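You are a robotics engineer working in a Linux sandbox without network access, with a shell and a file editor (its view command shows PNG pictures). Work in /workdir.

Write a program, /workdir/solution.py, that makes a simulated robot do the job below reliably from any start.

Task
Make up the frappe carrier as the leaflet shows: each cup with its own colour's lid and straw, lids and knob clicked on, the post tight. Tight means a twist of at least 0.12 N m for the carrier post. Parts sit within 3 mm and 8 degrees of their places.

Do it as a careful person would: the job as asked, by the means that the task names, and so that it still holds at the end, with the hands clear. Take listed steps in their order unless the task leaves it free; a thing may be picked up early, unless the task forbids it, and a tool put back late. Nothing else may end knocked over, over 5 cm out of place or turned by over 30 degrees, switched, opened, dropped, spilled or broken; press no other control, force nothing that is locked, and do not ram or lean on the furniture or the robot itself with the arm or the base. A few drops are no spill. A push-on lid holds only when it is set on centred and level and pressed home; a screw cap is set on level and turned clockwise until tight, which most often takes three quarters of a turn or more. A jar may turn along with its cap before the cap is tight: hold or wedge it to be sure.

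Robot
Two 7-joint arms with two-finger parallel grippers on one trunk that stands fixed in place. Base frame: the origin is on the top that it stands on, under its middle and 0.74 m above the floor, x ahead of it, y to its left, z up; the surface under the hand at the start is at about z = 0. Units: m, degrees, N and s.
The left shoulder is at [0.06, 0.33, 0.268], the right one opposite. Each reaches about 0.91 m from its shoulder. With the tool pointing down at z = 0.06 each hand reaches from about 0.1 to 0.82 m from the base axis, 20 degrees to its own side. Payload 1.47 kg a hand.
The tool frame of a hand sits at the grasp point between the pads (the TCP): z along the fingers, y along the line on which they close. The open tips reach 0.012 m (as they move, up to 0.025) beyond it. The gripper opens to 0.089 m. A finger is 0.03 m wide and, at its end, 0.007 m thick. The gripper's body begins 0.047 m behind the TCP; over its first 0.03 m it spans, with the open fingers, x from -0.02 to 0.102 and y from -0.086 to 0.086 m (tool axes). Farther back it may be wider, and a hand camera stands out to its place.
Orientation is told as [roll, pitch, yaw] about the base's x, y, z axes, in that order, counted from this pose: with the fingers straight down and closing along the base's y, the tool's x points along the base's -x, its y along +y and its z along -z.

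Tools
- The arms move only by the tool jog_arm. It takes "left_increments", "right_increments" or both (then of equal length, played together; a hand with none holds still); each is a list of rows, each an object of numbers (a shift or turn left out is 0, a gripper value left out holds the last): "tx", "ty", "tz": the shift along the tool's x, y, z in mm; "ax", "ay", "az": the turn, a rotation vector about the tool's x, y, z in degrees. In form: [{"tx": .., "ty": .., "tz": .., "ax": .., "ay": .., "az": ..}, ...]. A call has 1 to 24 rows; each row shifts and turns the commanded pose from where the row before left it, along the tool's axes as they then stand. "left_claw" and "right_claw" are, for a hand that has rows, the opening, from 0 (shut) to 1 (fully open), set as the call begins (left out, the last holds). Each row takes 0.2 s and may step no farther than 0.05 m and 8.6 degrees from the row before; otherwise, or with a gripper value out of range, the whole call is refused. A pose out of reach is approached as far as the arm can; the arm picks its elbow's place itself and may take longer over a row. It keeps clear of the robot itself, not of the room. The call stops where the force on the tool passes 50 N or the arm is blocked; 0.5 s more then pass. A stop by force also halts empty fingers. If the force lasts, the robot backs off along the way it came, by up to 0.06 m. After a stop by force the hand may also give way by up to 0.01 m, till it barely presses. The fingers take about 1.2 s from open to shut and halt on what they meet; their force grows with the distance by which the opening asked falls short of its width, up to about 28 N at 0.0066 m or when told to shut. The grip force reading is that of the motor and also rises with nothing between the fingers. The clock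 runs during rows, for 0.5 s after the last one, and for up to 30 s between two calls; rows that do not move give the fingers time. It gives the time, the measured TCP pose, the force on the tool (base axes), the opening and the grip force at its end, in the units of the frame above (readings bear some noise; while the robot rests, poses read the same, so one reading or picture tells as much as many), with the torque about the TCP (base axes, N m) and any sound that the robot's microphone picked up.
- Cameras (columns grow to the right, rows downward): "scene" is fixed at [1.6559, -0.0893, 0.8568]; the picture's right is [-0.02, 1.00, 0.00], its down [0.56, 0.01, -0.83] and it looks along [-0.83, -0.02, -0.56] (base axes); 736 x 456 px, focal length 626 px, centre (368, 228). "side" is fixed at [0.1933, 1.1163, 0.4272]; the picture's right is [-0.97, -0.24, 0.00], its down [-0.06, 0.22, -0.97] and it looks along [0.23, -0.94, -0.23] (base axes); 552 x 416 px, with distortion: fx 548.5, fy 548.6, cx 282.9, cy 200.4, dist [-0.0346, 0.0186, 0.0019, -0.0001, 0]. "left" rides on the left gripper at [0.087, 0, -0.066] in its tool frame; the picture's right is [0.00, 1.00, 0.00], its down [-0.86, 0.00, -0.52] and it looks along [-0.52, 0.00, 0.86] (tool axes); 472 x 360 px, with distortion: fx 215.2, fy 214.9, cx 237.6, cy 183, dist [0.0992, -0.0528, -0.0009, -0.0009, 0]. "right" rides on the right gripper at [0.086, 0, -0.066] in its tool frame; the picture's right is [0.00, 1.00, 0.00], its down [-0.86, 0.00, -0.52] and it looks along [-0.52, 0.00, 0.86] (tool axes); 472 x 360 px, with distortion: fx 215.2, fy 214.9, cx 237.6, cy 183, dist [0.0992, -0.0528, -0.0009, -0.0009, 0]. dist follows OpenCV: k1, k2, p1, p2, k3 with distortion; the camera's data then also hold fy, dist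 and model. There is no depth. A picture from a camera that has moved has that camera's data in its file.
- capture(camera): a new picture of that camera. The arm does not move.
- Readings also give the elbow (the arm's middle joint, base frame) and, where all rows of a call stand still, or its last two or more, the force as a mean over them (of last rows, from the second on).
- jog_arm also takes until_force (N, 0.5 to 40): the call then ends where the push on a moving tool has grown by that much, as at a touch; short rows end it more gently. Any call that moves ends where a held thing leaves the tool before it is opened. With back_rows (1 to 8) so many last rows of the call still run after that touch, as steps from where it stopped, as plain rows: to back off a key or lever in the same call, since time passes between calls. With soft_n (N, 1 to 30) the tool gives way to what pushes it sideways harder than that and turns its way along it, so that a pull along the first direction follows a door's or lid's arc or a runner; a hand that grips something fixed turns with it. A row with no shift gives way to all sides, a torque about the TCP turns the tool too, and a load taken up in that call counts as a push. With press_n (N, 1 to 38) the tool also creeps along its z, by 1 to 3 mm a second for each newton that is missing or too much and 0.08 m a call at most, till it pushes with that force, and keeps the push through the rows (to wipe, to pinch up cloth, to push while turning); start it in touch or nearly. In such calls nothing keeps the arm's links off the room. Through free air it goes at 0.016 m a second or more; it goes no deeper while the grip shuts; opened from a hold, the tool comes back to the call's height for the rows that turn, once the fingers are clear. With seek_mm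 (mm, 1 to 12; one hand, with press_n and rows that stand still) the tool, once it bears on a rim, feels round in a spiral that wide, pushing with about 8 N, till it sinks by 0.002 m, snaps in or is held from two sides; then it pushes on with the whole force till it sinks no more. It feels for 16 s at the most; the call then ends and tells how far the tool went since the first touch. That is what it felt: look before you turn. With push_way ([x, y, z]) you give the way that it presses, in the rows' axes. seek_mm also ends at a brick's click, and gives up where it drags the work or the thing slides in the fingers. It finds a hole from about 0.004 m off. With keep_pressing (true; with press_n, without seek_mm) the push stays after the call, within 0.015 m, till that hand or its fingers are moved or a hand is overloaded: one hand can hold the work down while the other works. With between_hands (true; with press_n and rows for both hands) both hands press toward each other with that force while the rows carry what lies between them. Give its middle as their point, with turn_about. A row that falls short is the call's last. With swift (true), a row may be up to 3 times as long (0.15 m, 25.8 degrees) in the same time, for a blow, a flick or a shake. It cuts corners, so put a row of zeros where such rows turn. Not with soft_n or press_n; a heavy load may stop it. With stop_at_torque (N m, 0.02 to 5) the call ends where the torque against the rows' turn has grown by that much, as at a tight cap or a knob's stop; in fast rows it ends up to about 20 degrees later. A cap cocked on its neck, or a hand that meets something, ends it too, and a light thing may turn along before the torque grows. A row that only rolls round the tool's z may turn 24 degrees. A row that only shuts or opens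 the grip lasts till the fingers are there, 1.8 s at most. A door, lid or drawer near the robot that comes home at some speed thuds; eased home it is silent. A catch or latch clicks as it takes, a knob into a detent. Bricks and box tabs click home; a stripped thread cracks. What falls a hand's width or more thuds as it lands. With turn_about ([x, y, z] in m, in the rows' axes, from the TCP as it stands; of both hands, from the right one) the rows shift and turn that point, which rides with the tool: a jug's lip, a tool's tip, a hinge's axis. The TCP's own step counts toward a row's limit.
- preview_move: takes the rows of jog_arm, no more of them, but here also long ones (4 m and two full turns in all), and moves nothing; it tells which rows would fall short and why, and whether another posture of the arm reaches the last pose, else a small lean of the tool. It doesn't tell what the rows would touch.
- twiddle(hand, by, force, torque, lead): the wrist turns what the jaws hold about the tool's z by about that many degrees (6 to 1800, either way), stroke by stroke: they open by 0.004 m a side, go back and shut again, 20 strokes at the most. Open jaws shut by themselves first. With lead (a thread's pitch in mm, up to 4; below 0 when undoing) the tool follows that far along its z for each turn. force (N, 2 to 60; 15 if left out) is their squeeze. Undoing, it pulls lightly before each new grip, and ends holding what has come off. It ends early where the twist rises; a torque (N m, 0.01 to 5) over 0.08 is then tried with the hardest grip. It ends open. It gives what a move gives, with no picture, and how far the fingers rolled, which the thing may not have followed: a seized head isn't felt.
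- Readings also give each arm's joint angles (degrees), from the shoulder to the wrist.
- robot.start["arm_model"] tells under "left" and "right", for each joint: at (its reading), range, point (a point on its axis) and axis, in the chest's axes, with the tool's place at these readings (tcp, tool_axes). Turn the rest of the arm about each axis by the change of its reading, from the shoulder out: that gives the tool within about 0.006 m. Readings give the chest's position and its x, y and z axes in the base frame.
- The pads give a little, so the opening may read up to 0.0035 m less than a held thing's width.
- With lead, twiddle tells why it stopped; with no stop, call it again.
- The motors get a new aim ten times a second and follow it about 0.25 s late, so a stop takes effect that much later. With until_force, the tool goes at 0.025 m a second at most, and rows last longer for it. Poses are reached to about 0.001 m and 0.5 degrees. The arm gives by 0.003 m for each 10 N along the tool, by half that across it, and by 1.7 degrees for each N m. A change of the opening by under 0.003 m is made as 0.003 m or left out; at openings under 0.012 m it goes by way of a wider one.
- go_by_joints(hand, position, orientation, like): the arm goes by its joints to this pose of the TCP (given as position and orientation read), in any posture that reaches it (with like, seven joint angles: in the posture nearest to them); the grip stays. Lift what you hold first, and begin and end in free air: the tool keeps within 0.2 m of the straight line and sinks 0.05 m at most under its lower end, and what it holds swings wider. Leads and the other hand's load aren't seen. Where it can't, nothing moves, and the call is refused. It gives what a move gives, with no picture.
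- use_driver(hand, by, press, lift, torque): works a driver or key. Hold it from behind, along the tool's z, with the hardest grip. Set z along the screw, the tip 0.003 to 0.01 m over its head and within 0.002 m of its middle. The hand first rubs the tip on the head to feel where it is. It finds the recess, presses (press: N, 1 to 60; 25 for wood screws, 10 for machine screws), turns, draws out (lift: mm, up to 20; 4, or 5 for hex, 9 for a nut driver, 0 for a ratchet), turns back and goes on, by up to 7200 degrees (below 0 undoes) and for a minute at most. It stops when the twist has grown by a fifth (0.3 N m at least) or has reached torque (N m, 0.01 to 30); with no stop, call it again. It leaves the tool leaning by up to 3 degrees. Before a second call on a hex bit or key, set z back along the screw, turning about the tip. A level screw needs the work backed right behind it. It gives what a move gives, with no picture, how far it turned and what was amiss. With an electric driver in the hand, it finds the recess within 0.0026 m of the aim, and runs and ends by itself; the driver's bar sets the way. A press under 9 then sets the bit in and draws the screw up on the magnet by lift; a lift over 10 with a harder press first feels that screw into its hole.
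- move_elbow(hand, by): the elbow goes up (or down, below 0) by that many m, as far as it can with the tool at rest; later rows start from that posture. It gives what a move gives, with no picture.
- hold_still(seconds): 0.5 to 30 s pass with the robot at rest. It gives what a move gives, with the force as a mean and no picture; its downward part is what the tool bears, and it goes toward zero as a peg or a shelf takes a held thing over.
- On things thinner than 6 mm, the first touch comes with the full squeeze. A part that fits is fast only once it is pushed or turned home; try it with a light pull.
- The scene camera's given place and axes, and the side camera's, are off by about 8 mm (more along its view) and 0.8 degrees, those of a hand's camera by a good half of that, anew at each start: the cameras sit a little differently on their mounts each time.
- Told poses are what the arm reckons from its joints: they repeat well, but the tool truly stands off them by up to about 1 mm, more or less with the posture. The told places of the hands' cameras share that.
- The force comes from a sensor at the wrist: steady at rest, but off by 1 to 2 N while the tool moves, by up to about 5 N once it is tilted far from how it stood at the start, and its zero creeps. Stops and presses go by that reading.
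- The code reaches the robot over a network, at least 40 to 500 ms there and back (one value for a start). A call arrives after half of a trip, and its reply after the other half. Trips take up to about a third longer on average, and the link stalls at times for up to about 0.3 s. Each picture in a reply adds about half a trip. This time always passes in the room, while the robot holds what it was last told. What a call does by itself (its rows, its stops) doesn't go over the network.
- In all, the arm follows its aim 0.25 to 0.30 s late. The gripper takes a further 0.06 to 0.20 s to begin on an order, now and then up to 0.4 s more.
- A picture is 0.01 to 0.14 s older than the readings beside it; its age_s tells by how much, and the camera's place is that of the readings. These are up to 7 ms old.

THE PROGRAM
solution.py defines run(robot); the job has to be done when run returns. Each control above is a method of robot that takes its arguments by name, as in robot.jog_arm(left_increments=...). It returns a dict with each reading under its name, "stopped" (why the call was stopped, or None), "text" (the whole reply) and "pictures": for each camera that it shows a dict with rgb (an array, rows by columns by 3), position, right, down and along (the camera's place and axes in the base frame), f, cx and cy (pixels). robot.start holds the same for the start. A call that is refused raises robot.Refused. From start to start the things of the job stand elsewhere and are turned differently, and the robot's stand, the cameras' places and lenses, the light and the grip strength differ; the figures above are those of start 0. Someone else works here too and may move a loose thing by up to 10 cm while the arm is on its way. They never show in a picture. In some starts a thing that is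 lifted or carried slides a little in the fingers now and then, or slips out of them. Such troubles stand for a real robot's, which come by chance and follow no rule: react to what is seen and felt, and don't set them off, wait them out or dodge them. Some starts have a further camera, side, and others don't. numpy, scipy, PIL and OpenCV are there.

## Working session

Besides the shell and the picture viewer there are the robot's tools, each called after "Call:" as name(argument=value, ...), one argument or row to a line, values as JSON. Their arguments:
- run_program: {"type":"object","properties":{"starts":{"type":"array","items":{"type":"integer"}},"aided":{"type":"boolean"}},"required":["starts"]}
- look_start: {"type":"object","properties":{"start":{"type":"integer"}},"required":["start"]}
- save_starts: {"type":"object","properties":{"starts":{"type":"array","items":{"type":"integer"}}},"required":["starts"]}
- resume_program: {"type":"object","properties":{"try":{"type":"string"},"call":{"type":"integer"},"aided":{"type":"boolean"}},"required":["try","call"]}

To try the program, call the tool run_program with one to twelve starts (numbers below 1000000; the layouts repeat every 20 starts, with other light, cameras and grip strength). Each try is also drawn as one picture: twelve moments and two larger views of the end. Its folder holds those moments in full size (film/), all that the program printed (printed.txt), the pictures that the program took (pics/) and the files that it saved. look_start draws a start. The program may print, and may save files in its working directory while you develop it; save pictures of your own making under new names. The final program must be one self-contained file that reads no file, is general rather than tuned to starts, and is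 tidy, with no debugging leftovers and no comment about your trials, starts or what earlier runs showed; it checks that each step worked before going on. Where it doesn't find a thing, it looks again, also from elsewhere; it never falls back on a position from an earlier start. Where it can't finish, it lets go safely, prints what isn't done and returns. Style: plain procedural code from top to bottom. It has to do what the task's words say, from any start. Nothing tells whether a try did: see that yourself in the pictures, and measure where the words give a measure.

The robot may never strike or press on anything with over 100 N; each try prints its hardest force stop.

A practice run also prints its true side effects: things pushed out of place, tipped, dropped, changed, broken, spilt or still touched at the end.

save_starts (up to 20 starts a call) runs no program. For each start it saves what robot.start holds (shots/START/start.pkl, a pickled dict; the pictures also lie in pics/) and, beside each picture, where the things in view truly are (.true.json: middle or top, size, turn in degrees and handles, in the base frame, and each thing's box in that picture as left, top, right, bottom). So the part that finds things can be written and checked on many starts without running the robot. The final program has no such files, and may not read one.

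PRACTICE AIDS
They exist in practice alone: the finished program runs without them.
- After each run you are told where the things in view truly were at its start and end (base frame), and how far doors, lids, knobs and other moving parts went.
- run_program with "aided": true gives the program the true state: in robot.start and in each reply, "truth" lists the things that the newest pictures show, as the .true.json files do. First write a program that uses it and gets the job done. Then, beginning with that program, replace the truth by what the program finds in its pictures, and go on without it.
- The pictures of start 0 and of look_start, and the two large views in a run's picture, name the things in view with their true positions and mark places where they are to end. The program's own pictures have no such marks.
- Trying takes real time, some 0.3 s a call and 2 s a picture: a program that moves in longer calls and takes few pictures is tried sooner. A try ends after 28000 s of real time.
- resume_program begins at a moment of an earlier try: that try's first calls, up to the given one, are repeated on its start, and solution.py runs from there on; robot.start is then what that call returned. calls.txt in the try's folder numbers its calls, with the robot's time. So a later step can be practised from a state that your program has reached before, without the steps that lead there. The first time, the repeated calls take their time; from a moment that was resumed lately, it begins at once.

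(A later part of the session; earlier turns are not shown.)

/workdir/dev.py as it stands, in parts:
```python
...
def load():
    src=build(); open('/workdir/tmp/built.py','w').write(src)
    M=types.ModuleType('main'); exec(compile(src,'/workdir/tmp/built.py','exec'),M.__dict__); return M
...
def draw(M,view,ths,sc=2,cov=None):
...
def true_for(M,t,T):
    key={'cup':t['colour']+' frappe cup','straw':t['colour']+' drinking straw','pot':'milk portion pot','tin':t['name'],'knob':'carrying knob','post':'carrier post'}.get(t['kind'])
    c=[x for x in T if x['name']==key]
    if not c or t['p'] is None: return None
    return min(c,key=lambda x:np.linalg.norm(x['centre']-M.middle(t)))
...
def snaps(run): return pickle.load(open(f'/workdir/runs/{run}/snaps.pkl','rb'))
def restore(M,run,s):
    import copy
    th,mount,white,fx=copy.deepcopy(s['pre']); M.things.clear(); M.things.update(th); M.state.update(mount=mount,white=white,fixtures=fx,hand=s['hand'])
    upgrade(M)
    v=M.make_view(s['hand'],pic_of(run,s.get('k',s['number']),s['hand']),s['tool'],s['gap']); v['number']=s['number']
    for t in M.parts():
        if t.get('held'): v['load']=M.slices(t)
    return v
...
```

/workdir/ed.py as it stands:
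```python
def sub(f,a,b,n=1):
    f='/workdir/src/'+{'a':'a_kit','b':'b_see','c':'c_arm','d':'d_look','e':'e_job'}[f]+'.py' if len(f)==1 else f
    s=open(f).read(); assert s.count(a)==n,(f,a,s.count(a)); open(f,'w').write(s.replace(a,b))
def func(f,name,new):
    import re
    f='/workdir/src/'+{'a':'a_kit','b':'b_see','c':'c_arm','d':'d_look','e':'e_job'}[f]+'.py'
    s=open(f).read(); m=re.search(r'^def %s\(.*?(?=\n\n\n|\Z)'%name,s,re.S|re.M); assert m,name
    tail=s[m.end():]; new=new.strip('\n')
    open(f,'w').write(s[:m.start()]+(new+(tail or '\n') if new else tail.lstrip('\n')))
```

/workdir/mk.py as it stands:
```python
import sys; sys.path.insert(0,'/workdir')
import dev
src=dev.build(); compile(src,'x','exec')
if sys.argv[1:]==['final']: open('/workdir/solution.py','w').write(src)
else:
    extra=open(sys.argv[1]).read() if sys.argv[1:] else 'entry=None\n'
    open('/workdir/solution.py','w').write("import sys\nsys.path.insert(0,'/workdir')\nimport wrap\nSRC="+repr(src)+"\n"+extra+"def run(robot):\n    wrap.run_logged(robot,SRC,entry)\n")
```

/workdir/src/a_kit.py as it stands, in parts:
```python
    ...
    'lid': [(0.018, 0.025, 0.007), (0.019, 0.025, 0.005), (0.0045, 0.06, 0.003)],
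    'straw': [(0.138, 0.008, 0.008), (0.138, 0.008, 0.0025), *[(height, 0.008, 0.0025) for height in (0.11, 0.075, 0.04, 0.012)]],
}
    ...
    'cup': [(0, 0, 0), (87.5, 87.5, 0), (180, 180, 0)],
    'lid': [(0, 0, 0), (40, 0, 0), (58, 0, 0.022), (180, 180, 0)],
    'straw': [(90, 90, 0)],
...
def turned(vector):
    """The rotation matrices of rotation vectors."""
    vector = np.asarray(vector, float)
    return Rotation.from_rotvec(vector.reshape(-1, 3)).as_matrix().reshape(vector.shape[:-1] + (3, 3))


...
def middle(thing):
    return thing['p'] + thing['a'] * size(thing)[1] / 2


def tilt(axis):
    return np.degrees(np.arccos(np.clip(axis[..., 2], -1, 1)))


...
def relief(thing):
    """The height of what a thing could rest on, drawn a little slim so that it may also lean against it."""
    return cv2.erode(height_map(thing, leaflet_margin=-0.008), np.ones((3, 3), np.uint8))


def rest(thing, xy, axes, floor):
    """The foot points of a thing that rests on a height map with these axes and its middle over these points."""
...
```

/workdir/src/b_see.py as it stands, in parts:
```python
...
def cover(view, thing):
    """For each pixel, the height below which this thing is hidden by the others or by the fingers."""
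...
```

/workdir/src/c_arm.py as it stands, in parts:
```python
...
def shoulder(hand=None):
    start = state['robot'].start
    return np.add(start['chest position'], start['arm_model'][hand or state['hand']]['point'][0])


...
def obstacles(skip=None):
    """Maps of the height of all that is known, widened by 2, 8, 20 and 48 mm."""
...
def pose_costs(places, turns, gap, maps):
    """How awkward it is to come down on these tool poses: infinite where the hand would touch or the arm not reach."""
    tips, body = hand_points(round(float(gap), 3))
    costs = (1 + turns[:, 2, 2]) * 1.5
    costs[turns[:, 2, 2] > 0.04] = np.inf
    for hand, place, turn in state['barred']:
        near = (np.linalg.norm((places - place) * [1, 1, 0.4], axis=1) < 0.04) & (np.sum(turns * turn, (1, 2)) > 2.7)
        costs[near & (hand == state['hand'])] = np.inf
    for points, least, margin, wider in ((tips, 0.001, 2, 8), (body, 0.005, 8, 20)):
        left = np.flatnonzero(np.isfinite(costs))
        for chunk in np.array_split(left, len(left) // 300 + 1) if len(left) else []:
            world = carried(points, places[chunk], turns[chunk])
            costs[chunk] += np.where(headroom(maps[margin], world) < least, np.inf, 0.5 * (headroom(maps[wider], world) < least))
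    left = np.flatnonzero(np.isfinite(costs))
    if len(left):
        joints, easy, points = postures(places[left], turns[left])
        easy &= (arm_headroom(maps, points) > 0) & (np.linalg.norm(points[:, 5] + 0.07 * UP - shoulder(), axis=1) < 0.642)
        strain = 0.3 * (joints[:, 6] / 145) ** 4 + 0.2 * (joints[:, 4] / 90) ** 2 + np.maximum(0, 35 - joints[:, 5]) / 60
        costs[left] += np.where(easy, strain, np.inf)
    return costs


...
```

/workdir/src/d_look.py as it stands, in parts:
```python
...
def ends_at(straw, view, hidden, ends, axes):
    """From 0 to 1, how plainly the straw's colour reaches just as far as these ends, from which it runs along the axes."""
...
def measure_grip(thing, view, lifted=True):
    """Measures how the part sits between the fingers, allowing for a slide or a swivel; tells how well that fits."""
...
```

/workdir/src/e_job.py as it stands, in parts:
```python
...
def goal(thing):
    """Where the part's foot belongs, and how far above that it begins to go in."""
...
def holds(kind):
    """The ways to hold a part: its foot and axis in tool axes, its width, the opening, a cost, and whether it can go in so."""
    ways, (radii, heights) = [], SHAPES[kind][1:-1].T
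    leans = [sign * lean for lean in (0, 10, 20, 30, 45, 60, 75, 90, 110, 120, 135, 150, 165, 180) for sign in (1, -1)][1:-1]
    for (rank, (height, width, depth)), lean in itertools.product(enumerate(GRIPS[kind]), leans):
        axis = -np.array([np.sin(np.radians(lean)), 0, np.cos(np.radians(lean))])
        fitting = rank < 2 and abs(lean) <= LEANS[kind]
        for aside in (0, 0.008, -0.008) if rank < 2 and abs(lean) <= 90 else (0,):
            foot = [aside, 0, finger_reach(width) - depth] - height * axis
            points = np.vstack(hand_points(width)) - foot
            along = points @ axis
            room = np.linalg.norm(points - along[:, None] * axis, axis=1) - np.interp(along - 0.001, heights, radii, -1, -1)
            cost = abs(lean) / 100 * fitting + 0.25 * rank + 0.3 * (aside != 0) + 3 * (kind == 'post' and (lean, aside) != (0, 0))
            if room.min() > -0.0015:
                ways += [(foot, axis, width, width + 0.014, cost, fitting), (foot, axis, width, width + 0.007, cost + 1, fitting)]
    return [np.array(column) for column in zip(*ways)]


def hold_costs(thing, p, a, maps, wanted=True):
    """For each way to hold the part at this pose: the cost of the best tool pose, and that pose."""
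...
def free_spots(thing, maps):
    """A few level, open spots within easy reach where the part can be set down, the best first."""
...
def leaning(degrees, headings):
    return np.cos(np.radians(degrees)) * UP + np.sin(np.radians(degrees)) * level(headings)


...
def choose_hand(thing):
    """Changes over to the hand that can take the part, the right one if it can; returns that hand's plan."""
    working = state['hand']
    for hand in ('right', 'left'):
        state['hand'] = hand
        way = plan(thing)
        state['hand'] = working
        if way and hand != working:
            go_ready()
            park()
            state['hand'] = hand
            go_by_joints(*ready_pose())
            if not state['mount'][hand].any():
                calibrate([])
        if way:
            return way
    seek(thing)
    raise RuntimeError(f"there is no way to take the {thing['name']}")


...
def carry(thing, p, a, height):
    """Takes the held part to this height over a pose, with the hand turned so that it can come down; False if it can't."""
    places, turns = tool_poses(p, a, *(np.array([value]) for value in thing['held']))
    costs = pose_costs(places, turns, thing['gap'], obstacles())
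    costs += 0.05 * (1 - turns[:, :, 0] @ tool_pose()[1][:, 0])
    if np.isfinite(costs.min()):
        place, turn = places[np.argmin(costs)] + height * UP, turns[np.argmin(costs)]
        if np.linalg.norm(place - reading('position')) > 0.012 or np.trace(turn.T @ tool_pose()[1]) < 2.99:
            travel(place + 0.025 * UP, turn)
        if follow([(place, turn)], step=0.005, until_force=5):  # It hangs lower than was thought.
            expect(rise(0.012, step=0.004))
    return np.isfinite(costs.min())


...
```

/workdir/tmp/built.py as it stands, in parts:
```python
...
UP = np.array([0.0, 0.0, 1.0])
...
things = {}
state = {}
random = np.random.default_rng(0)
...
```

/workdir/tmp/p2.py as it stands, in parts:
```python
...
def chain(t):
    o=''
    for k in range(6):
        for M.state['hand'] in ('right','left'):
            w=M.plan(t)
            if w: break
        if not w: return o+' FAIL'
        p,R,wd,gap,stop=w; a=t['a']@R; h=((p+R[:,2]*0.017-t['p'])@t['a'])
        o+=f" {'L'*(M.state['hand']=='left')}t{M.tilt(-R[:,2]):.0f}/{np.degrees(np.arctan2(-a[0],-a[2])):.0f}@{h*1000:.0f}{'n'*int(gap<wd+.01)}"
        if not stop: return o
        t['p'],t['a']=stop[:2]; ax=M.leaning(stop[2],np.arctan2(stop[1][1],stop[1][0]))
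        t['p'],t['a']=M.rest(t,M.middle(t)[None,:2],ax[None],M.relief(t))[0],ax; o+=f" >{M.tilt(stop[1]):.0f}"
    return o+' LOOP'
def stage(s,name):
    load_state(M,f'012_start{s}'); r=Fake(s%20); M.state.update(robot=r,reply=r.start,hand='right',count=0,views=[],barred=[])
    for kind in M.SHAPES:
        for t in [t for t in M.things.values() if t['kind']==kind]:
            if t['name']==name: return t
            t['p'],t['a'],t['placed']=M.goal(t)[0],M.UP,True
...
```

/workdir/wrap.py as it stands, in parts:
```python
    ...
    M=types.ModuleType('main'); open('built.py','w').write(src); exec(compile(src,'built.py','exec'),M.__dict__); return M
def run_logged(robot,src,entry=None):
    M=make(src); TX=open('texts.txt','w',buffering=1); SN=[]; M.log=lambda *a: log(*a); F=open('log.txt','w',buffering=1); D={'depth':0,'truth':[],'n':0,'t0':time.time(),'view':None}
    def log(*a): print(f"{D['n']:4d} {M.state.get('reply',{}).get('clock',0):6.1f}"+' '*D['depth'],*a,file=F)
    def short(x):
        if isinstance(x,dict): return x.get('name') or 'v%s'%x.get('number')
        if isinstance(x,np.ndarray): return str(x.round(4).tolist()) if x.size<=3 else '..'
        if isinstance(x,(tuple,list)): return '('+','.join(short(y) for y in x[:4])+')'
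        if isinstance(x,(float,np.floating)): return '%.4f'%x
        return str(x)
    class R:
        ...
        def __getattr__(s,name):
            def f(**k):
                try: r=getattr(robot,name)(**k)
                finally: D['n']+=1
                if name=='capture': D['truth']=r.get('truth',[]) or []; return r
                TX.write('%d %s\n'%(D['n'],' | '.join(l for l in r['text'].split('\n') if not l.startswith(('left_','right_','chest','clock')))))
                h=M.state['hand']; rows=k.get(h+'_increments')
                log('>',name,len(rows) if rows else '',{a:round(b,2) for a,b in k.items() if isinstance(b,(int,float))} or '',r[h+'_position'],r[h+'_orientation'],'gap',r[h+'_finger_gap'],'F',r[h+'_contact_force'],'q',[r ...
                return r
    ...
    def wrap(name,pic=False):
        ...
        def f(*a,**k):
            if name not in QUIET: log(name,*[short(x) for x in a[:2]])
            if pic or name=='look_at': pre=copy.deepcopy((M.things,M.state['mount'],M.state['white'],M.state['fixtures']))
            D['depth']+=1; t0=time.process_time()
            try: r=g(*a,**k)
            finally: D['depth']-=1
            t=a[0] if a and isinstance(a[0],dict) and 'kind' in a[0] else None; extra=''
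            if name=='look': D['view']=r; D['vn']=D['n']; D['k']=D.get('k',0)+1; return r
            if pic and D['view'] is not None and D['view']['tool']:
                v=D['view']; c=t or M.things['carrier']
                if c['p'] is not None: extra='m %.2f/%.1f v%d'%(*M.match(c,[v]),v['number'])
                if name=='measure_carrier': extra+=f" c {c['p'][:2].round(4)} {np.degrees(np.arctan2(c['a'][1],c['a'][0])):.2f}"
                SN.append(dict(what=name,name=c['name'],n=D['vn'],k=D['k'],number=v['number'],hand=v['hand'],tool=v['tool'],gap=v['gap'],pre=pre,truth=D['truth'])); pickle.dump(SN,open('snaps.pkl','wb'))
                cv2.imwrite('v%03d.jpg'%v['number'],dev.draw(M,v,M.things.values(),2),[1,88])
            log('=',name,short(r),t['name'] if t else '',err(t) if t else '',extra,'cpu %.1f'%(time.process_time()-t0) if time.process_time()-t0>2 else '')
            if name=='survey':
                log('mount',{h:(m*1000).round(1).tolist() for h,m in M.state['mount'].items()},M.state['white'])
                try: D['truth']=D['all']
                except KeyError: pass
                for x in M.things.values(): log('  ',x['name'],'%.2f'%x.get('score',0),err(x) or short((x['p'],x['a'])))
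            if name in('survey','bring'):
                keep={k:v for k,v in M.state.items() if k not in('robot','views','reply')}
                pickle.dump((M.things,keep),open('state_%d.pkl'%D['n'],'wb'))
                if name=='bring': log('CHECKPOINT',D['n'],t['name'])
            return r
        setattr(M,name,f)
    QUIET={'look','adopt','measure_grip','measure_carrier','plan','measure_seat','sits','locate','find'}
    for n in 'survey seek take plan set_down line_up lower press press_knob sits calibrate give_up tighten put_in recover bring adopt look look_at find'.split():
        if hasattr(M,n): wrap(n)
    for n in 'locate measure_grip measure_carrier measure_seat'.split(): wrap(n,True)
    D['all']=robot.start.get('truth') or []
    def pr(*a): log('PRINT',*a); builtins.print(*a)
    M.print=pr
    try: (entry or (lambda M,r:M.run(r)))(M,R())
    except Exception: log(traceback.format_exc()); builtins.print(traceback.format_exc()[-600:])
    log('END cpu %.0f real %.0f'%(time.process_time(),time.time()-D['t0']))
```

```bash
cd /workdir; echo $PYTHONPATH; cat > env.sh <<'E'
export OMP_NUM_THREADS=1 OPENBLAS_NUM_THREADS=1 PYTHONPATH=/workdir:$PYTHONPATH
E
. ./env.sh; python3 -c "
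from dev import *
M=load()
for k in M.SHAPES: print(k,len(M.holds(k)[0]),M.holds(k)[5].sum())
"; (timeout 550 python3 tmp/p2.py 1 "milk pot 3" knob post "sugar tin" > tmp/o1 2>&1 &) ; timeout 550 python3 tmp/p2.py 2 "green lid" "blue straw" "blue cup" > tmp/o2 2>&1; sleep 20; cat tmp/o1 tmp/o2
```

```text
post 272 132
knob 234 36
pot 328 108
tin 318 108
cup 294 108
lid 104 24
straw 392 180
milk pot 3 21 83 [ 0.32  -0.013  0.041] low 0.027  t27/-60@26 >0 t0/-0@25 2s
milk pot 3 21 180 [ 0.285 -0.049  0.055] low 0.027  t45/135@4 >105 t7/90@26 >83 t27/-60@20 >0 t0/-0@25 31s
milk pot 3 23 83 [0.304 0.003 0.022] low 0.008  FAIL 1s
milk pot 3 23 180 [0.231 0.021 0.036] low 0.008  FAIL 1s
milk pot 3 24 83 [0.394 0.022 0.024] low 0.010  FAIL 2s
milk pot 3 24 180 [0.369 0.027 0.036] low 0.008  t30/-150@4 >105 t23/-60@26 >0 t0/-0@25 33s
milk pot 3 25 83 [0.216 0.154 0.022] low 0.008  t23/-60@26 >0 t0/-0@25 4s
milk pot 3 25 180 [0.29  0.051 0.036] low 0.008  FAIL 1s
milk pot 3 26 83 [0.282 0.017 0.022] low 0.008  FAIL 2s
milk pot 3 26 180 [ 0.367 -0.013  0.036] low 0.008  t15/165@3 >180 t30/-150@4 >105 t54/30@24n >0 t10/10@25 95s
milk pot 3 27 83 [0.437 0.037 0.022] low 0.008  t27/-60@20 >0 t0/-0@25 5s
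milk pot 3 27 180 [0.46  0.079 0.036] low 0.008  t60/120@4 >105 t7/90@27 >83 t23/-60@26 >0 t0/-0@25 52s
milk pot 3 33 83 [0.355 0.062 0.022] low 0.008  t38/-45@22n >0 t0/-0@25 4s
milk pot 3 33 180 [0.3   0.111 0.036] low 0.008  t30/-150@4 >105 FAIL 42s
knob 21 68 [ 0.423 -0.078  0.037] low 0.027  t48/20@20 >0 t0/-0@20 3s
knob 21 180 [ 0.338 -0.098  0.06 ] low 0.027  Lt0/180@26 >180 Lt0/180@26 >180 Lt0/180@26 >180 Lt0/180@26 >180 Lt0/180@26 >180 Lt0/180@26 >180 LOOP 173s
knob 23 68 [ 0.366 -0.08   0.037] low 0.028  t7/-75@23 >68 t38/-30@24 >0 t10/10@20 10s
green lid 21 180 [ 0.667 -0.189  0.031] low 0.008  Lt30/-150@4 >180 Lt15/-165@4 >180 Lt15/-165@4 >180 Lt15/-165@4 >180 Lt15/-165@4 >180 Lt15/-165@4 >180 LOOP 271s
green lid 23 180 [ 0.637 -0.156  0.031] low 0.008  FAIL 33s
green lid 24 180 [ 0.701 -0.229  0.031] low 0.008  FAIL 32s
green lid 25 180 [ 0.64  -0.186  0.037] low 0.014  FAIL 32s
green lid 26 180 [ 0.533 -0.073  0.051] low 0.028  FAIL 1s
green lid 27 180 [ 0.646 -0.124  0.051] low 0.028  FAIL 32s
green lid 33 180 [ 0.7   -0.35   0.031] low 0.008  FAIL 35s
blue straw 21 90 [ 0.179 -0.042  0.012] low 0.008  FAIL 3s
blue straw 23 90 [ 0.384 -0.187  0.031] low 0.028  t47/45@142 1s
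blue straw 24 90 [ 0.338 -0.007  0.031] low 0.027  t45/-45@136 1s
blue straw 25 90 [0.356 0.027 0.012] low 0.008  FAIL 3s
blue straw 26 90 [ 0.508 -0.129  0.031] low 0.028  t47/45@138 1s
blue straw 27 90 [0.367 0.082 0.012] low 0.008  FAIL 2s
blue straw 33 90 [ 0.323 -0.002  0.012] low 0.008  FAIL 3s
blue cup 21 87.5 [ 0.412 -0.34   0.031] low 0.008  t28/-60@88 >0 t20/20@85 5s
blue cup 21 180 [ 0.462 -0.305  0.108] low 0.008  t70/-110@11 >88 t43/45@87 11s
blue cup 23 87.5 [ 0.351 -0.141  0.05 ] low 0.027  t46/-75@68 >0 t20/20@82 5s
blue cup 23 180 [ 0.433 -0.257  0.108] low 0.008  t30/-150@54 >88 t43/45@87 10s
blue cup 24 87.5 [ 0.476 -0.247  0.05 ] low 0.027  t59/30@86 0s
blue cup 24 180 [ 0.416 -0.25   0.108] low 0.008  t30/-150@54 >88 t43/45@67 10s
blue cup 25 87.5 [ 0.444 -0.173  0.05 ] low 0.028  t45/-45@81 0s
blue cup 25 180 [ 0.395 -0.138  0.128] low 0.028  t70/-110@11 >88 t43/45@87 11s
blue cup 26 87.5 [ 0.407 -0.176  0.05 ] low 0.027  t15/90@10 >88 t45/45@81 10s
blue cup 26 180 [ 0.404 -0.106  0.128] low 0.028  t45/-135@53 >88 t45/45@81 11s
blue cup 27 87.5 [ 0.427 -0.286  0.031] low 0.008  t15/-90@86 >0 t20/20@82 9s
```

```bash
cd /workdir; . ./env.sh; pkill -f p2.py; python3 - <<'E'
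from ed import *
sub('e',"for aside in (0, 0.008, -0.008) if rank < 2 and abs(lean) <= 90 else (0,):","for aside in (0, 0.008, -0.008) if rank < 2 or abs(lean) > 90 else (0,):")
sub('a',"(58, 0, 0.022)","(57, 0, 0.033)")
sub('a',"'straw': [(0.138, 0.008, 0.008), (0.138, 0.008, 0.0025), *[(height, 0.008, 0.0025) for","'straw': [(0.138, 0.008, 0.008), (0.138, 0.008, 0.003), *[(height, 0.008, 0.003) for")
sub('c',"((tips, 0.001, 2, 8), (body, 0.005, 8, 20))","((tips, 0, 2, 8), (body, 0.005, 8, 20))")
sub('e',"    for hand in ('right', 'left'):\n        state['hand'] = hand\n","    for hand in ('right', 'left') if np.linalg.norm((thing['p'] - shoulder('right'))[:2]) > 0.6 else ('right',):\n        state['hand'] = hand\n")
sub('tmp/p2.py',"for M.state['hand'] in ('right','left'):","for M.state['hand'] in ('right','left') if np.linalg.norm((t['p']-M.shoulder('right'))[:2])>0.6 else ('right',):")
E
(timeout 500 python3 tmp/p2.py 1 knob post "sugar tin" > tmp/o1 2>&1 &) ; timeout 500 python3 tmp/p2.py 2 "blue straw" "red straw" "green lid" > tmp/o2 2>&1; sleep 5; cat tmp/o1 tmp/o2
```

```text
knob 21 68 [ 0.369 -0.044  0.037] low 0.027  t16/-60@22 >0 t0/-0@20 4s
knob 21 180 [ 0.341 -0.043  0.06 ] low 0.027  t0/180@26 >180 t60/120@-3 >90 t16/-60@17 >0 t0/-0@20 37s
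knob 23 68 [ 0.428 -0.091  0.037] low 0.028  t16/60@31 >68 t39/30@17 >0 t0/-0@20 9s
knob 23 180 [ 0.37  -0.098  0.061] low 0.028  FAIL 22s
knob 24 68 [ 0.27  -0.091  0.018] low 0.008  t7/75@15 >68 t39/30@17 >0 t0/-0@20 11s
knob 24 180 [ 0.406 -0.075  0.06 ] low 0.027  t0/180@26 >180 t60/120@-3 >90 t23/-45@21 >0 t0/-0@20 40s
knob 25 68 [ 0.408 -0.154  0.026] low 0.016  t23/45@18 >68 t39/30@17 >0 t10/10@20 9s
knob 25 180 [0.191 0.056 0.041] low 0.008  FAIL 23s
knob 26 68 [ 0.506 -0.086  0.037] low 0.028  t58/10@20 0s
knob 26 180 [ 0.446 -0.082  0.061] low 0.028  t15/-165@22 >180 t60/120@15 >90 t39/30@17 >0 t0/-0@20 42s
knob 27 68 [ 0.302 -0.018  0.018] low 0.008  t23/-45@27 >0 t0/-0@20 3s
blue straw 21 90 [0.285 0.037 0.012] low 0.008  t0/-90@12 >90 t0/90@138 5s
blue straw 23 90 [ 0.26  -0.128  0.012] low 0.008  FAIL 3s
blue straw 24 90 [ 0.273 -0.094  0.012] low 0.008  t0/-90@75 >90 t0/90@138 5s
blue straw 25 90 [0.358 0.02  0.012] low 0.008  t0/90@12 >90 t0/90@138 4s
blue straw 26 90 [0.249 0.07  0.012] low 0.008  t0/90@146 1s
blue straw 27 90 [0.414 0.012 0.012] low 0.008  FAIL 3s
blue straw 33 90 [0.263 0.016 0.012] low 0.008  t0/90@75 >90 t0/90@146 4s
red straw 21 90 [ 0.413 -0.203  0.031] low 0.027  FAIL 3s
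red straw 23 90 [0.152 0.006 0.012] low 0.008  t0/-90@40 >90 t0/90@138 5s
red straw 24 90 [ 0.385 -0.226  0.012] low 0.008  t0/-90@138 1s
red straw 25 90 [ 0.436 -0.256  0.012] low 0.008  t0/-90@138 1s
red straw 26 90 [0.357 0.014 0.031] low 0.028  t47/45@138 1s
red straw 27 90 [0.514 0.025 0.031] low 0.028  FAIL 3s
red straw 33 90 [ 0.475 -0.009  0.031] low 0.027  t47/45@141 1s
green lid 21 180 [ 0.443 -0.238  0.05 ] low 0.027  t45/-135@4n >57 t0/-0@19 20s
green lid 23 180 [ 0.724 -0.146  0.031] low 0.008  Lt70/110@4 >57 t0/-0@19 51s
green lid 24 180 [ 0.555 -0.269  0.036] low 0.013  FAIL 36s
green lid 25 180 [ 0.362 -0.033  0.037] low 0.014  FAIL 31s
green lid 26 180 [ 0.536 -0.069  0.051] low 0.028  FAIL 0s
green lid 27 180 [ 0.701 -0.264  0.031] low 0.008  FAIL 34s
green lid 33 180 [ 0.566 -0.203  0.05 ] low 0.027  FAIL 0s
```

```bash
cd /workdir; . ./env.sh; cat > tmp/p3.py <<'E'
import sys; sys.argv=['x','1']
sys.path.insert(0,'/workdir/tmp')
from p2 import *
t=stage(27,'green lid'); maps=M.obstacles(t); feet,axes,w,g,own,fit=M.holds('lid')
lean=np.degrees(np.arctan2(-axes[:,0],-axes[:,2])).round(); aside=(feet+axes*0.0045)[:,0].round(3)
want=(w>0.05)&(abs(lean)>100)&(abs(lean)<160)&(g>w+0.01)
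t['p']=np.array([0.70,-0.26,0.031]); sp=M.free_spots(t,maps); print(sp)
for xy in list(sp)+[np.array(x) for x in ((0.25,-0.15),(0.3,-0.25),(0.3,0.1),(0.2,-0.05))]:
    a=-M.UP; p=M.rest(t,xy[None],a[None],M.relief(t))[0]; c=M.hold_costs(t,p,a,maps,want)[0]
    print(xy.round(2),p[2].round(3),'pick',[(int(l),int(s*1000)) for l,s in zip(lean[np.isfinite(c)],aside[np.isfinite(c)])])
    ok=np.zeros(len(w),int)
    for h in range(0,360,60):
        a=M.leaning(57,np.radians(h)); p=M.rest(t,xy[None],a[None],M.relief(t))[0]+0.033*M.UP; ok+=np.isfinite(M.hold_costs(t,p,a,maps,want)[0])
    print('     put',[(int(l),int(s*1000),int(n)) for l,s,n in zip(lean,aside,ok) if n])
E
python3 tmp/p3.py
```

```text
[array([ 0.6365, -0.3112]), array([ 0.7165, -0.2512]), array([0.3965, 0.1288])]
[ 0.64 -0.31] 0.031 pick [(120, 0), (120, -8), (135, 0), (135, 8), (135, -8), (150, 0), (150, 8), (150, -8), (-150, 0), (-150, 8), (-150, -8)]
     put [(110, 0, 3), (110, 8, 4), (110, -8, 2), (-110, 0, 2), (-110, 8, 2), (-110, -8, 3), (-120, -8, 1)]
[ 0.72 -0.25] 0.031 pick [(120, 0), (120, -8), (135, 0), (135, 8), (135, -8), (150, 0), (150, 8), (150, -8), (-150, 0), (-150, 8), (-150, -8)]
     put [(110, 0, 1), (110, 8, 2), (110, -8, 1), (-110, 0, 3), (-110, 8, 3), (-110, -8, 3), (-120, 0, 2), (-120, 8, 2), (-120, -8, 3), (-135, 0, 1), (-135, 8, 1), (-135, -8, 1)]
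[0.4  0.13] 0.031 pick [(120, 0), (120, -8), (135, 0), (135, 8), (135, -8), (150, 0), (150, 8), (150, -8), (-150, 0), (-150, 8), (-150, -8)]
     put [(110, 0, 2), (110, 8, 2), (110, -8, 1), (-110, 0, 3), (-110, 8, 3), (-110, -8, 3)]
[ 0.25 -0.15] 0.023 pick [(150, 0), (150, 8), (150, -8), (-150, 0), (-150, 8), (-150, -8)]
     put [(110, 0, 3), (110, 8, 4), (110, -8, 1), (-110, 0, 2), (-110, 8, 2), (-110, -8, 5), (-120, 0, 1), (-120, 8, 1), (-120, -8, 1), (-135, 0, 2), (-135, -8, 1)]
[ 0.3  -0.25] 0.023 pick [(150, 0), (150, 8), (150, -8), (-150, 0), (-150, 8), (-150, -8)]
     put [(110, 0, 1), (110, 8, 4), (110, -8, 1), (-110, 0, 3), (-110, 8, 3), (-110, -8, 4), (-120, 0, 2), (-120, 8, 2), (-120, -8, 3), (-135, -8, 1)]
[0.3 0.1] 0.049 pick [(-135, 0), (-135, 8), (-150, 0), (-150, 8), (-150, -8)]
     put [(-110, 0, 1), (-110, 8, 2), (-110, -8, 1), (-135, 0, 1), (-135, 8, 1)]
[ 0.2  -0.05] 0.023 pick [(150, 0), (150, 8), (150, -8), (-150, 0), (-150, 8), (-150, -8)]
     put [(110, 0, 1), (110, 8, 4), (110, -8, 1), (-110, 0, 2), (-110, 8, 2), (-110, -8, 3), (-120, 0, 3), (-120, 8, 2), (-120, -8, 2), (-135, -8, 1)]
```

```bash
cd /workdir; . ./env.sh; python3 - <<'E'
from ed import *
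sub('a',"(57, 0, 0.033)","(58, 0, 0.046)")
sub('e',"    costs = pose_costs(places, turns, thing['gap'], obstacles())","    costs = pose_costs(places + 0.003 * UP, turns, thing['gap'], obstacles())")
sub('wrap.py',"'survey seek take plan set_down line_up lower press press_knob sits calibrate give_up tighten put_in recover bring adopt look look_at find'","'survey seek study take plan set_down line_up lower feel_for_seat press press_knob sits calibrate give_up tighten put_in recover bring adopt look look_at find look_over go_ready drag'")
sub('wrap.py',"for n in 'locate measure_grip measure_carrier measure_seat'.split(): wrap(n,True)","for n in 'locate measure_grip measure_carrier measure_seat study'.split(): wrap(n,True)")
sub('wrap.py',"'survey seek study take","'survey seek take")
sub('wrap.py',"""                try: r=getattr(robot,name)(**k)
""","""                h=M.state.get('hand'); rows=k.get(str(h)+'_increments') or []; t=M.load() if rows else None
                if t and len(rows)>=6 and 'until_force' not in k and D.get('in_travel') and t.get('injected',0)<MOST and rng.random()<drop:
                    t['injected']=t.get('injected',0)+1; i=int(rng.integers(1,len(rows)-2))
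                    robot.jog_arm(**{h+'_increments':rows[:i]})
                    robot.jog_arm(**{h+'_increments':rows[i:i+3],h+'_claw':min(1,(t['width']+0.012)/0.089)}); D['n']+=2
                    k={h+'_increments':[{}],h+'_claw':0}; log('INJECT',t['name'])
                try: r=getattr(robot,name)(**k)
""")
sub('wrap.py',"def run_logged(robot,src,entry=None):\n","def run_logged(robot,src,entry=None,drop=0,MOST=1):\n    rng=np.random.default_rng()\n")
sub('wrap.py',"""    D['all']=robot""","""    tr=M.travel
    def travel(*a,**k):
        D['in_travel']=1
        try: return tr(*a,**k)
        finally: D['in_travel']=0
    M.travel=travel
    br=M.bring
    def bring(t):
        br(t)
        if not t['placed'] and t['tries']>=2 and drop:
            log('FAILED',t['name']); builtins.print('FAILED',t['name']); t['placed']=True
            if t['p'] is None: t['p'],t['a']=M.goal(t)[0],M.UP
    M.bring=bring
    D['all']=robot""")
sub('wrap.py',"            if name in('survey','bring'):","            if name in('survey','bring') or name=='plan' and r is None:")
sub('mk.py',"extra=open(sys.argv[1]).read() if sys.argv[1:] else 'entry=None\\n'","extra='entry=None; drop=0\\n'+(open(sys.argv[1]).read() if sys.argv[1:] else '')")
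sub('mk.py',"SRC,entry)","SRC,entry,drop)")
E
cat > tmp/g8.py <<'E'
# measure_grip after simulated slides (prior shifted up) and swivels: level/vertical foot error (mm)
from dev import *
import collections
M=load(); R=collections.defaultdict(list)
for run in sys.argv[1:]:
  first=True
  for s in snaps(run):
    if s['what']=='locate': first=True
    if s['what']!='measure_grip': continue
    lifted=not first; first=False
    v=restore(M,run,s); t=M.things[s['name']]; place,turn=s['tool']
    if t['kind'] not in('straw','post','tin','cup') : continue
    p0,a0=t['p'],t['a']; m=M.measure_grip(t,v,lifted); ref=t['p'],t['a']; q=true_for(M,t,s['truth'])
    R[t['kind'],lifted,'self'].append(np.linalg.norm((M.middle(t)-q['centre'])[:2])*1000 if q else 0); R[t['kind'],lifted,'selfz'].append(abs((M.middle(t)-q['centre'])[2])*1000 if q else 0)
    piv=place+turn[:,2]*0.015
    for dz,sw in ((0.003,0),(.006,0),(.01,0),(.025,0),(0,.05),(0,-.05),(0,.12)) if lifted else ((0,.05),(0,-.05),(0,.12)):
        if dz>0.02 and t['kind']!='post': continue
        S=M.turned(sw*turn[:,1]); t['p']=piv+S@(ref[0]-piv)+[0,0,dz]; t['a']=S@ref[1]
        M.measure_grip(t,v,lifted); e=(t['p']-ref[0])*1000; R[t['kind'],lifted,str((dz,sw))].append(np.hypot(*e[:2]))
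for k in sorted(R): print(k,len(R[k]),np.percentile(R[k],[50,80,100]).round(1))
E
(python3 tmp/g8.py 012_start23 012_start27 012_start33 > tmp/o1 2>&1 &); python3 tmp/g8.py 012_start24 012_start25 012_start26 > tmp/o2 2>&1; sleep 15; paste tmp/o1 tmp/o2 | cut -c1-130
```

```text
('cup', False, '(0, -0.05)') 16 [0.1 0.2 0.4]	('cup', False, '(0, -0.05)') 16 [0.2 0.3 0.6]
('cup', False, '(0, 0.05)') 16 [0.1 0.3 0.8]	('cup', False, '(0, 0.05)') 16 [0.3 0.5 0.8]
('cup', False, '(0, 0.12)') 16 [0.2 0.3 0.8]	('cup', False, '(0, 0.12)') 16 [0.3 0.5 3. ]
('cup', False, 'self') 16 [0.9 1.2 1.6]	('cup', False, 'self') 16 [1.2 1.7 2.1]
('cup', False, 'selfz') 16 [0.3 0.5 0.9]	('cup', False, 'selfz') 16 [0.4 0.6 1.4]
('cup', True, '(0, -0.05)') 14 [0.2 0.4 1.4]	('cup', True, '(0, -0.05)') 15 [0.3 0.4 0.6]
('cup', True, '(0, 0.05)') 14 [0.2 0.4 1.5]	('cup', True, '(0, 0.05)') 15 [0.2 0.4 0.9]
('cup', True, '(0, 0.12)') 14 [0.2 0.4 1.4]	('cup', True, '(0, 0.12)') 15 [0.2 0.5 0.7]
('cup', True, '(0.003, 0)') 14 [0.2 0.3 1.4]	('cup', True, '(0.003, 0)') 15 [0.2 0.3 0.9]
('cup', True, '(0.006, 0)') 14 [0.2 0.3 1.4]	('cup', True, '(0.006, 0)') 15 [0.2 0.3 0.5]
('cup', True, '(0.01, 0)') 14 [0.2 0.4 1.4]	('cup', True, '(0.01, 0)') 15 [0.2 0.3 0.5]
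('cup', True, 'self') 14 [0.9 1.2 1.8]	('cup', True, 'self') 15 [1.2 1.4 4.6]
('cup', True, 'selfz') 14 [0.4 0.6 3.9]	('cup', True, 'selfz') 15 [0.6 1.  3. ]
('post', False, '(0, -0.05)') 3 [0.2 2.8 4.5]	('post', False, '(0, -0.05)') 3 [0.2 0.2 0.2]
('post', False, '(0, 0.05)') 3 [0.2 1.3 2.1]	('post', False, '(0, 0.05)') 3 [0.2 0.7 1. ]
('post', False, '(0, 0.12)') 3 [0.8 1.6 2.1]	('post', False, '(0, 0.12)') 3 [0.3 1.5 2.2]
('post', False, 'self') 3 [0.8 1.  1.1]	('post', False, 'self') 3 [1.2 1.4 1.5]
('post', False, 'selfz') 3 [0.4 0.7 0.8]	('post', False, 'selfz') 3 [0.4 0.5 0.5]
('post', True, '(0, -0.05)') 3 [0.3 0.3 0.4]	('post', True, '(0, -0.05)') 3 [0.3 0.5 0.6]
('post', True, '(0, 0.05)') 3 [2.8 3.1 3.3]	('post', True, '(0, 0.05)') 3 [2.7 2.9 3.1]
('post', True, '(0, 0.12)') 3 [1.8 2.3 2.6]	('post', True, '(0, 0.12)') 3 [2.4 2.6 2.6]
('post', True, '(0.003, 0)') 3 [0.1 0.1 0.2]	('post', True, '(0.003, 0)') 3 [0.2 0.2 0.2]
('post', True, '(0.006, 0)') 3 [0.1 0.1 0.1]	('post', True, '(0.006, 0)') 3 [0.1 0.2 0.2]
('post', True, '(0.01, 0)') 3 [0.1 0.2 0.2]	('post', True, '(0.01, 0)') 3 [0.1 0.2 0.3]
('post', True, '(0.025, 0)') 3 [0.8 1.  1.1]	('post', True, '(0.025, 0)') 3 [0.3 0.4 0.5]
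('post', True, 'self') 3 [0.8 0.8 0.8]	('post', True, 'self') 3 [1.3 1.5 1.7]
('post', True, 'selfz') 3 [0.7 0.7 0.7]	('post', True, 'selfz') 3 [0.3 0.7 0.9]
('straw', False, '(0, -0.05)') 12 [ 6.7  7.  15.5]	('straw', False, '(0, -0.05)') 12 [6.7 6.9 7.3]
('straw', False, '(0, 0.05)') 12 [ 1.4  6.4 16.4]	('straw', False, '(0, 0.05)') 12 [ 5.6  7.3 17.1]
('straw', False, '(0, 0.12)') 12 [ 1.6 12.7 25.1]	('straw', False, '(0, 0.12)') 12 [ 4.9  7.7 14.5]
('straw', False, 'self') 12 [ 2.2  3.9 11. ]	('straw', False, 'self') 12 [ 1.5  3.4 16.7]
('straw', False, 'selfz') 12 [0.4 0.5 0.8]	('straw', False, 'selfz') 12 [ 0.3  0.5 19.6]
('straw', True, '(0, -0.05)') 13 [3.6 5.8 8.3]	('straw', True, '(0, -0.05)') 12 [0.7 2.5 6.5]
('straw', True, '(0, 0.05)') 13 [6.6 6.8 7.9]	('straw', True, '(0, 0.05)') 12 [6.7 7.5 7.8]
('straw', True, '(0, 0.12)') 13 [16.2 16.7 17.3]	('straw', True, '(0, 0.12)') 12 [16.2 16.9 17.3]
('straw', True, '(0.003, 0)') 13 [0.3 0.4 0.6]	('straw', True, '(0.003, 0)') 12 [0.3 0.6 1. ]
('straw', True, '(0.006, 0)') 13 [0.2 0.4 0.5]	('straw', True, '(0.006, 0)') 12 [0.1 0.5 1. ]
('straw', True, '(0.01, 0)') 13 [0.2 0.5 0.6]	('straw', True, '(0.01, 0)') 12 [0.2 0.6 1.1]
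('straw', True, 'self') 13 [1.9 3.1 3.5]	('straw', True, 'self') 12 [1.8 3.3 4.5]
('straw', True, 'selfz') 13 [0.6 5.2 5.6]	('straw', True, 'selfz') 12 [1.2 4.8 6.1]
('tin', False, '(0, -0.05)') 6 [0.1 0.3 0.4]	('tin', False, '(0, -0.05)') 6 [0.2 0.3 0.4]
('tin', False, '(0, 0.05)') 6 [0.2 0.2 0.2]	('tin', False, '(0, 0.05)') 6 [0.2 0.3 1.4]
('tin', False, '(0, 0.12)') 6 [0.2 0.2 0.2]	('tin', False, '(0, 0.12)') 6 [0.1 0.3 0.4]
('tin', False, 'self') 6 [1.1 1.2 6.2]	('tin', False, 'self') 6 [1.4 1.6 1.7]
('tin', False, 'selfz') 6 [0.3 0.5 1.2]	('tin', False, 'selfz') 6 [0.5 0.7 0.9]
('tin', True, '(0, -0.05)') 7 [0.3 0.4 0.4]	('tin', True, '(0, -0.05)') 6 [0.3 0.4 0.7]
('tin', True, '(0, 0.05)') 7 [0.2 1.  2.5]	('tin', True, '(0, 0.05)') 6 [0.2 0.4 0.7]
('tin', True, '(0, 0.12)') 7 [0.3 1.4 8.6]	('tin', True, '(0, 0.12)') 6 [0.3 0.4 6.7]
('tin', True, '(0.003, 0)') 7 [0.2 0.4 0.6]	('tin', True, '(0.003, 0)') 6 [0.3 0.4 0.4]
('tin', True, '(0.006, 0)') 7 [0.2 0.3 0.6]	('tin', True, '(0.006, 0)') 6 [0.3 0.4 0.5]
('tin', True, '(0.01, 0)') 7 [0.2 0.4 0.6]	('tin', True, '(0.01, 0)') 6 [0.2 0.4 0.5]
('tin', True, 'self') 7 [0.8 4.8 5.9]	('tin', True, 'self') 6 [1.3 1.7 2.1]
('tin', True, 'selfz') 7 [0.4 0.7 1. ]	('tin', True, 'selfz') 6 [0.4 0.6 0.6]
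 t15/90@8 >89 t46/45@55 12s	
```

```bash
cd /workdir; . ./env.sh; cat > tmp/g9.py <<'E'
from dev import *
M=load(); ims=[]
for run in sys.argv[1:]:
  first=True
  for s in snaps(run):
    if s['what']=='locate': first=True
    if s['what']!='measure_grip': continue
    lifted=not first; first=False
    if 'straw' not in s['name']: continue
    v=restore(M,run,s); t=M.things[s['name']]; place,turn=s['tool']; q=true_for(M,t,s['truth'])
    if not lifted: held=t['held']; z0=(np.array(q['centre'])-place)@turn; continue
    t['held']=held; t['p'],t['a']=place+turn@held[0],turn@held[1]
    M.measure_grip(t,v,True); h=M.cover(v,t)
    ef=M.ends_at(t,v,h,t['p'][None],t['a'][None])[0]; et=M.ends_at(t,v,h,(t['p']+0.15*t['a'])[None],-t['a'][None])[0]
    print(run,v['number'],t['name'],'true slide',(((np.array(q['centre'])-place)@turn-z0)*1000).round(1),q['tilt'],'err',((M.middle(t)-q['centre'])@turn*1000).round(1),'tilt %.1f ends %.2f %.2f'%(M.tilt(t['a']),ef,et))
    o=draw(M,v,[t],3); ims.append(o[330:1000,620:810])
cv2.imwrite('tmp/a.png',np.hstack(ims[:8]))
E
python3 tmp/g9.py 012_start27 012_start33 012_start23 012_start24 012_start25 012_start26
```

```text
012_start27 117 red straw true slide [0.  1.2 0.2] 2 err [0.  0.3 5.3] tilt 2.1 ends 0.50 1.00
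012_start27 121 yellow straw true slide [ 0.5  0.  -0.5] 3 err [ 0.8 -0.3  0.8] tilt 3.4 ends 0.50 0.64
012_start27 126 green straw true slide [ 0.9  0.6 -0.6] 2 err [-0.1  0.3  6. ] tilt 2.1 ends 0.50 1.00
012_start27 130 blue straw true slide [0.1 0.6 0. ] 2 err [ 0.2 -0.7  0.4] tilt 2.0 ends 0.50 1.00
012_start33 158 red straw true slide [ 0.4 -0.3 -0.6] 2 err [-1.7  0.5  5.5] tilt 1.7 ends 0.50 1.00
012_start33 162 yellow straw true slide [-0.2 -1.   0.1] 2 err [ 0.4  0.  -0.2] tilt 2.8 ends 0.50 1.00
012_start33 167 green straw true slide [-0.7  0.8 -0.2] 0 err [ 0.1 -0.6 -0.1] tilt 0.4 ends 0.50 0.50
012_start33 171 blue straw true slide [-0.7  0.8  0.3] 2 err [-1.  -0.1  0.2] tilt 1.4 ends 0.50 1.00
012_start23 90 red straw true slide [-0.8 -0.  -0.2] 0 err [-1.1  0.5  5. ] tilt 1.4 ends 0.50 1.00
012_start23 94 yellow straw true slide [ 0.1  0.4 -0.7] 3 err [ 1.3 -0.4  0.6] tilt 3.4 ends 0.50 1.00
012_start23 95 yellow straw true slide [0.5 0.7 0.2] 3 err [ 0.8 -0.6 -0.3] tilt 3.3 ends 0.50 0.98
012_start23 101 green straw true slide [-0.3  0.7 -0.1] 0 err [-0.3  0.1  5.3] tilt 0.5 ends 0.50 1.00
012_start23 105 blue straw true slide [-0.3  0.7  0.2] 0 err [ 0.3 -0.1  0.1] tilt 0.1 ends 0.50 1.00
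012_start24 96 red straw true slide [-0.4  0.1  0.1] 2 err [-1.7  0.9 15.7] tilt 1.7 ends 0.50 0.58
012_start24 100 yellow straw true slide [-0.7  0.1  0. ] 2 err [1.2 0.7 0.7] tilt 2.6 ends 0.50 0.50
012_start24 105 green straw true slide [0.5 0.8 0. ] 3 err [-0.   0.4  0.8] tilt 3.0 ends 0.50 0.50
012_start24 109 blue straw true slide [0.1 0.2 0.4] 1 err [-0.9  1.3  1. ] tilt 0.1 ends 0.50 1.00
012_start25 135 red straw true slide [ 0.3  0.2 -0.6] 0 err [-0.  -1.4  0.6] tilt 0.7 ends 0.50 0.48
012_start25 139 yellow straw true slide [ 0.6 -0.3  0.1] 4 err [-0.  -0.3 -0.3] tilt 4.2 ends 0.50 1.00
012_start25 140 yellow straw true slide [ 0.5 -0.  -0.7] 3 err [ 0.2 -0.5  0.5] tilt 3.5 ends 0.50 1.00
012_start25 145 green straw true slide [-0.8  0.5 -0.2] 0 err [-0.7 -1.4  0.8] tilt 0.4 ends 0.50 0.61
012_start25 149 blue straw true slide [-0.7 -0.4  0.2] 0 err [-0.9 -0.6  0.1] tilt 0.5 ends 0.50 1.00
012_start26 110 red straw true slide [ 0.2  0.7 -0.7] 0 err [-1.7  1.1  4.8] tilt 0.9 ends 0.50 0.84
012_start26 114 yellow straw true slide [-0.2  0.3 -0.1] 1 err [1.4 1.  4.7] tilt 0.7 ends 0.50 1.00
012_start26 132 blue straw true slide [0.7 1.1 0.1] 0 err [-0.6  0.8  0.7] tilt 0.4 ends 0.50 1.00
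```

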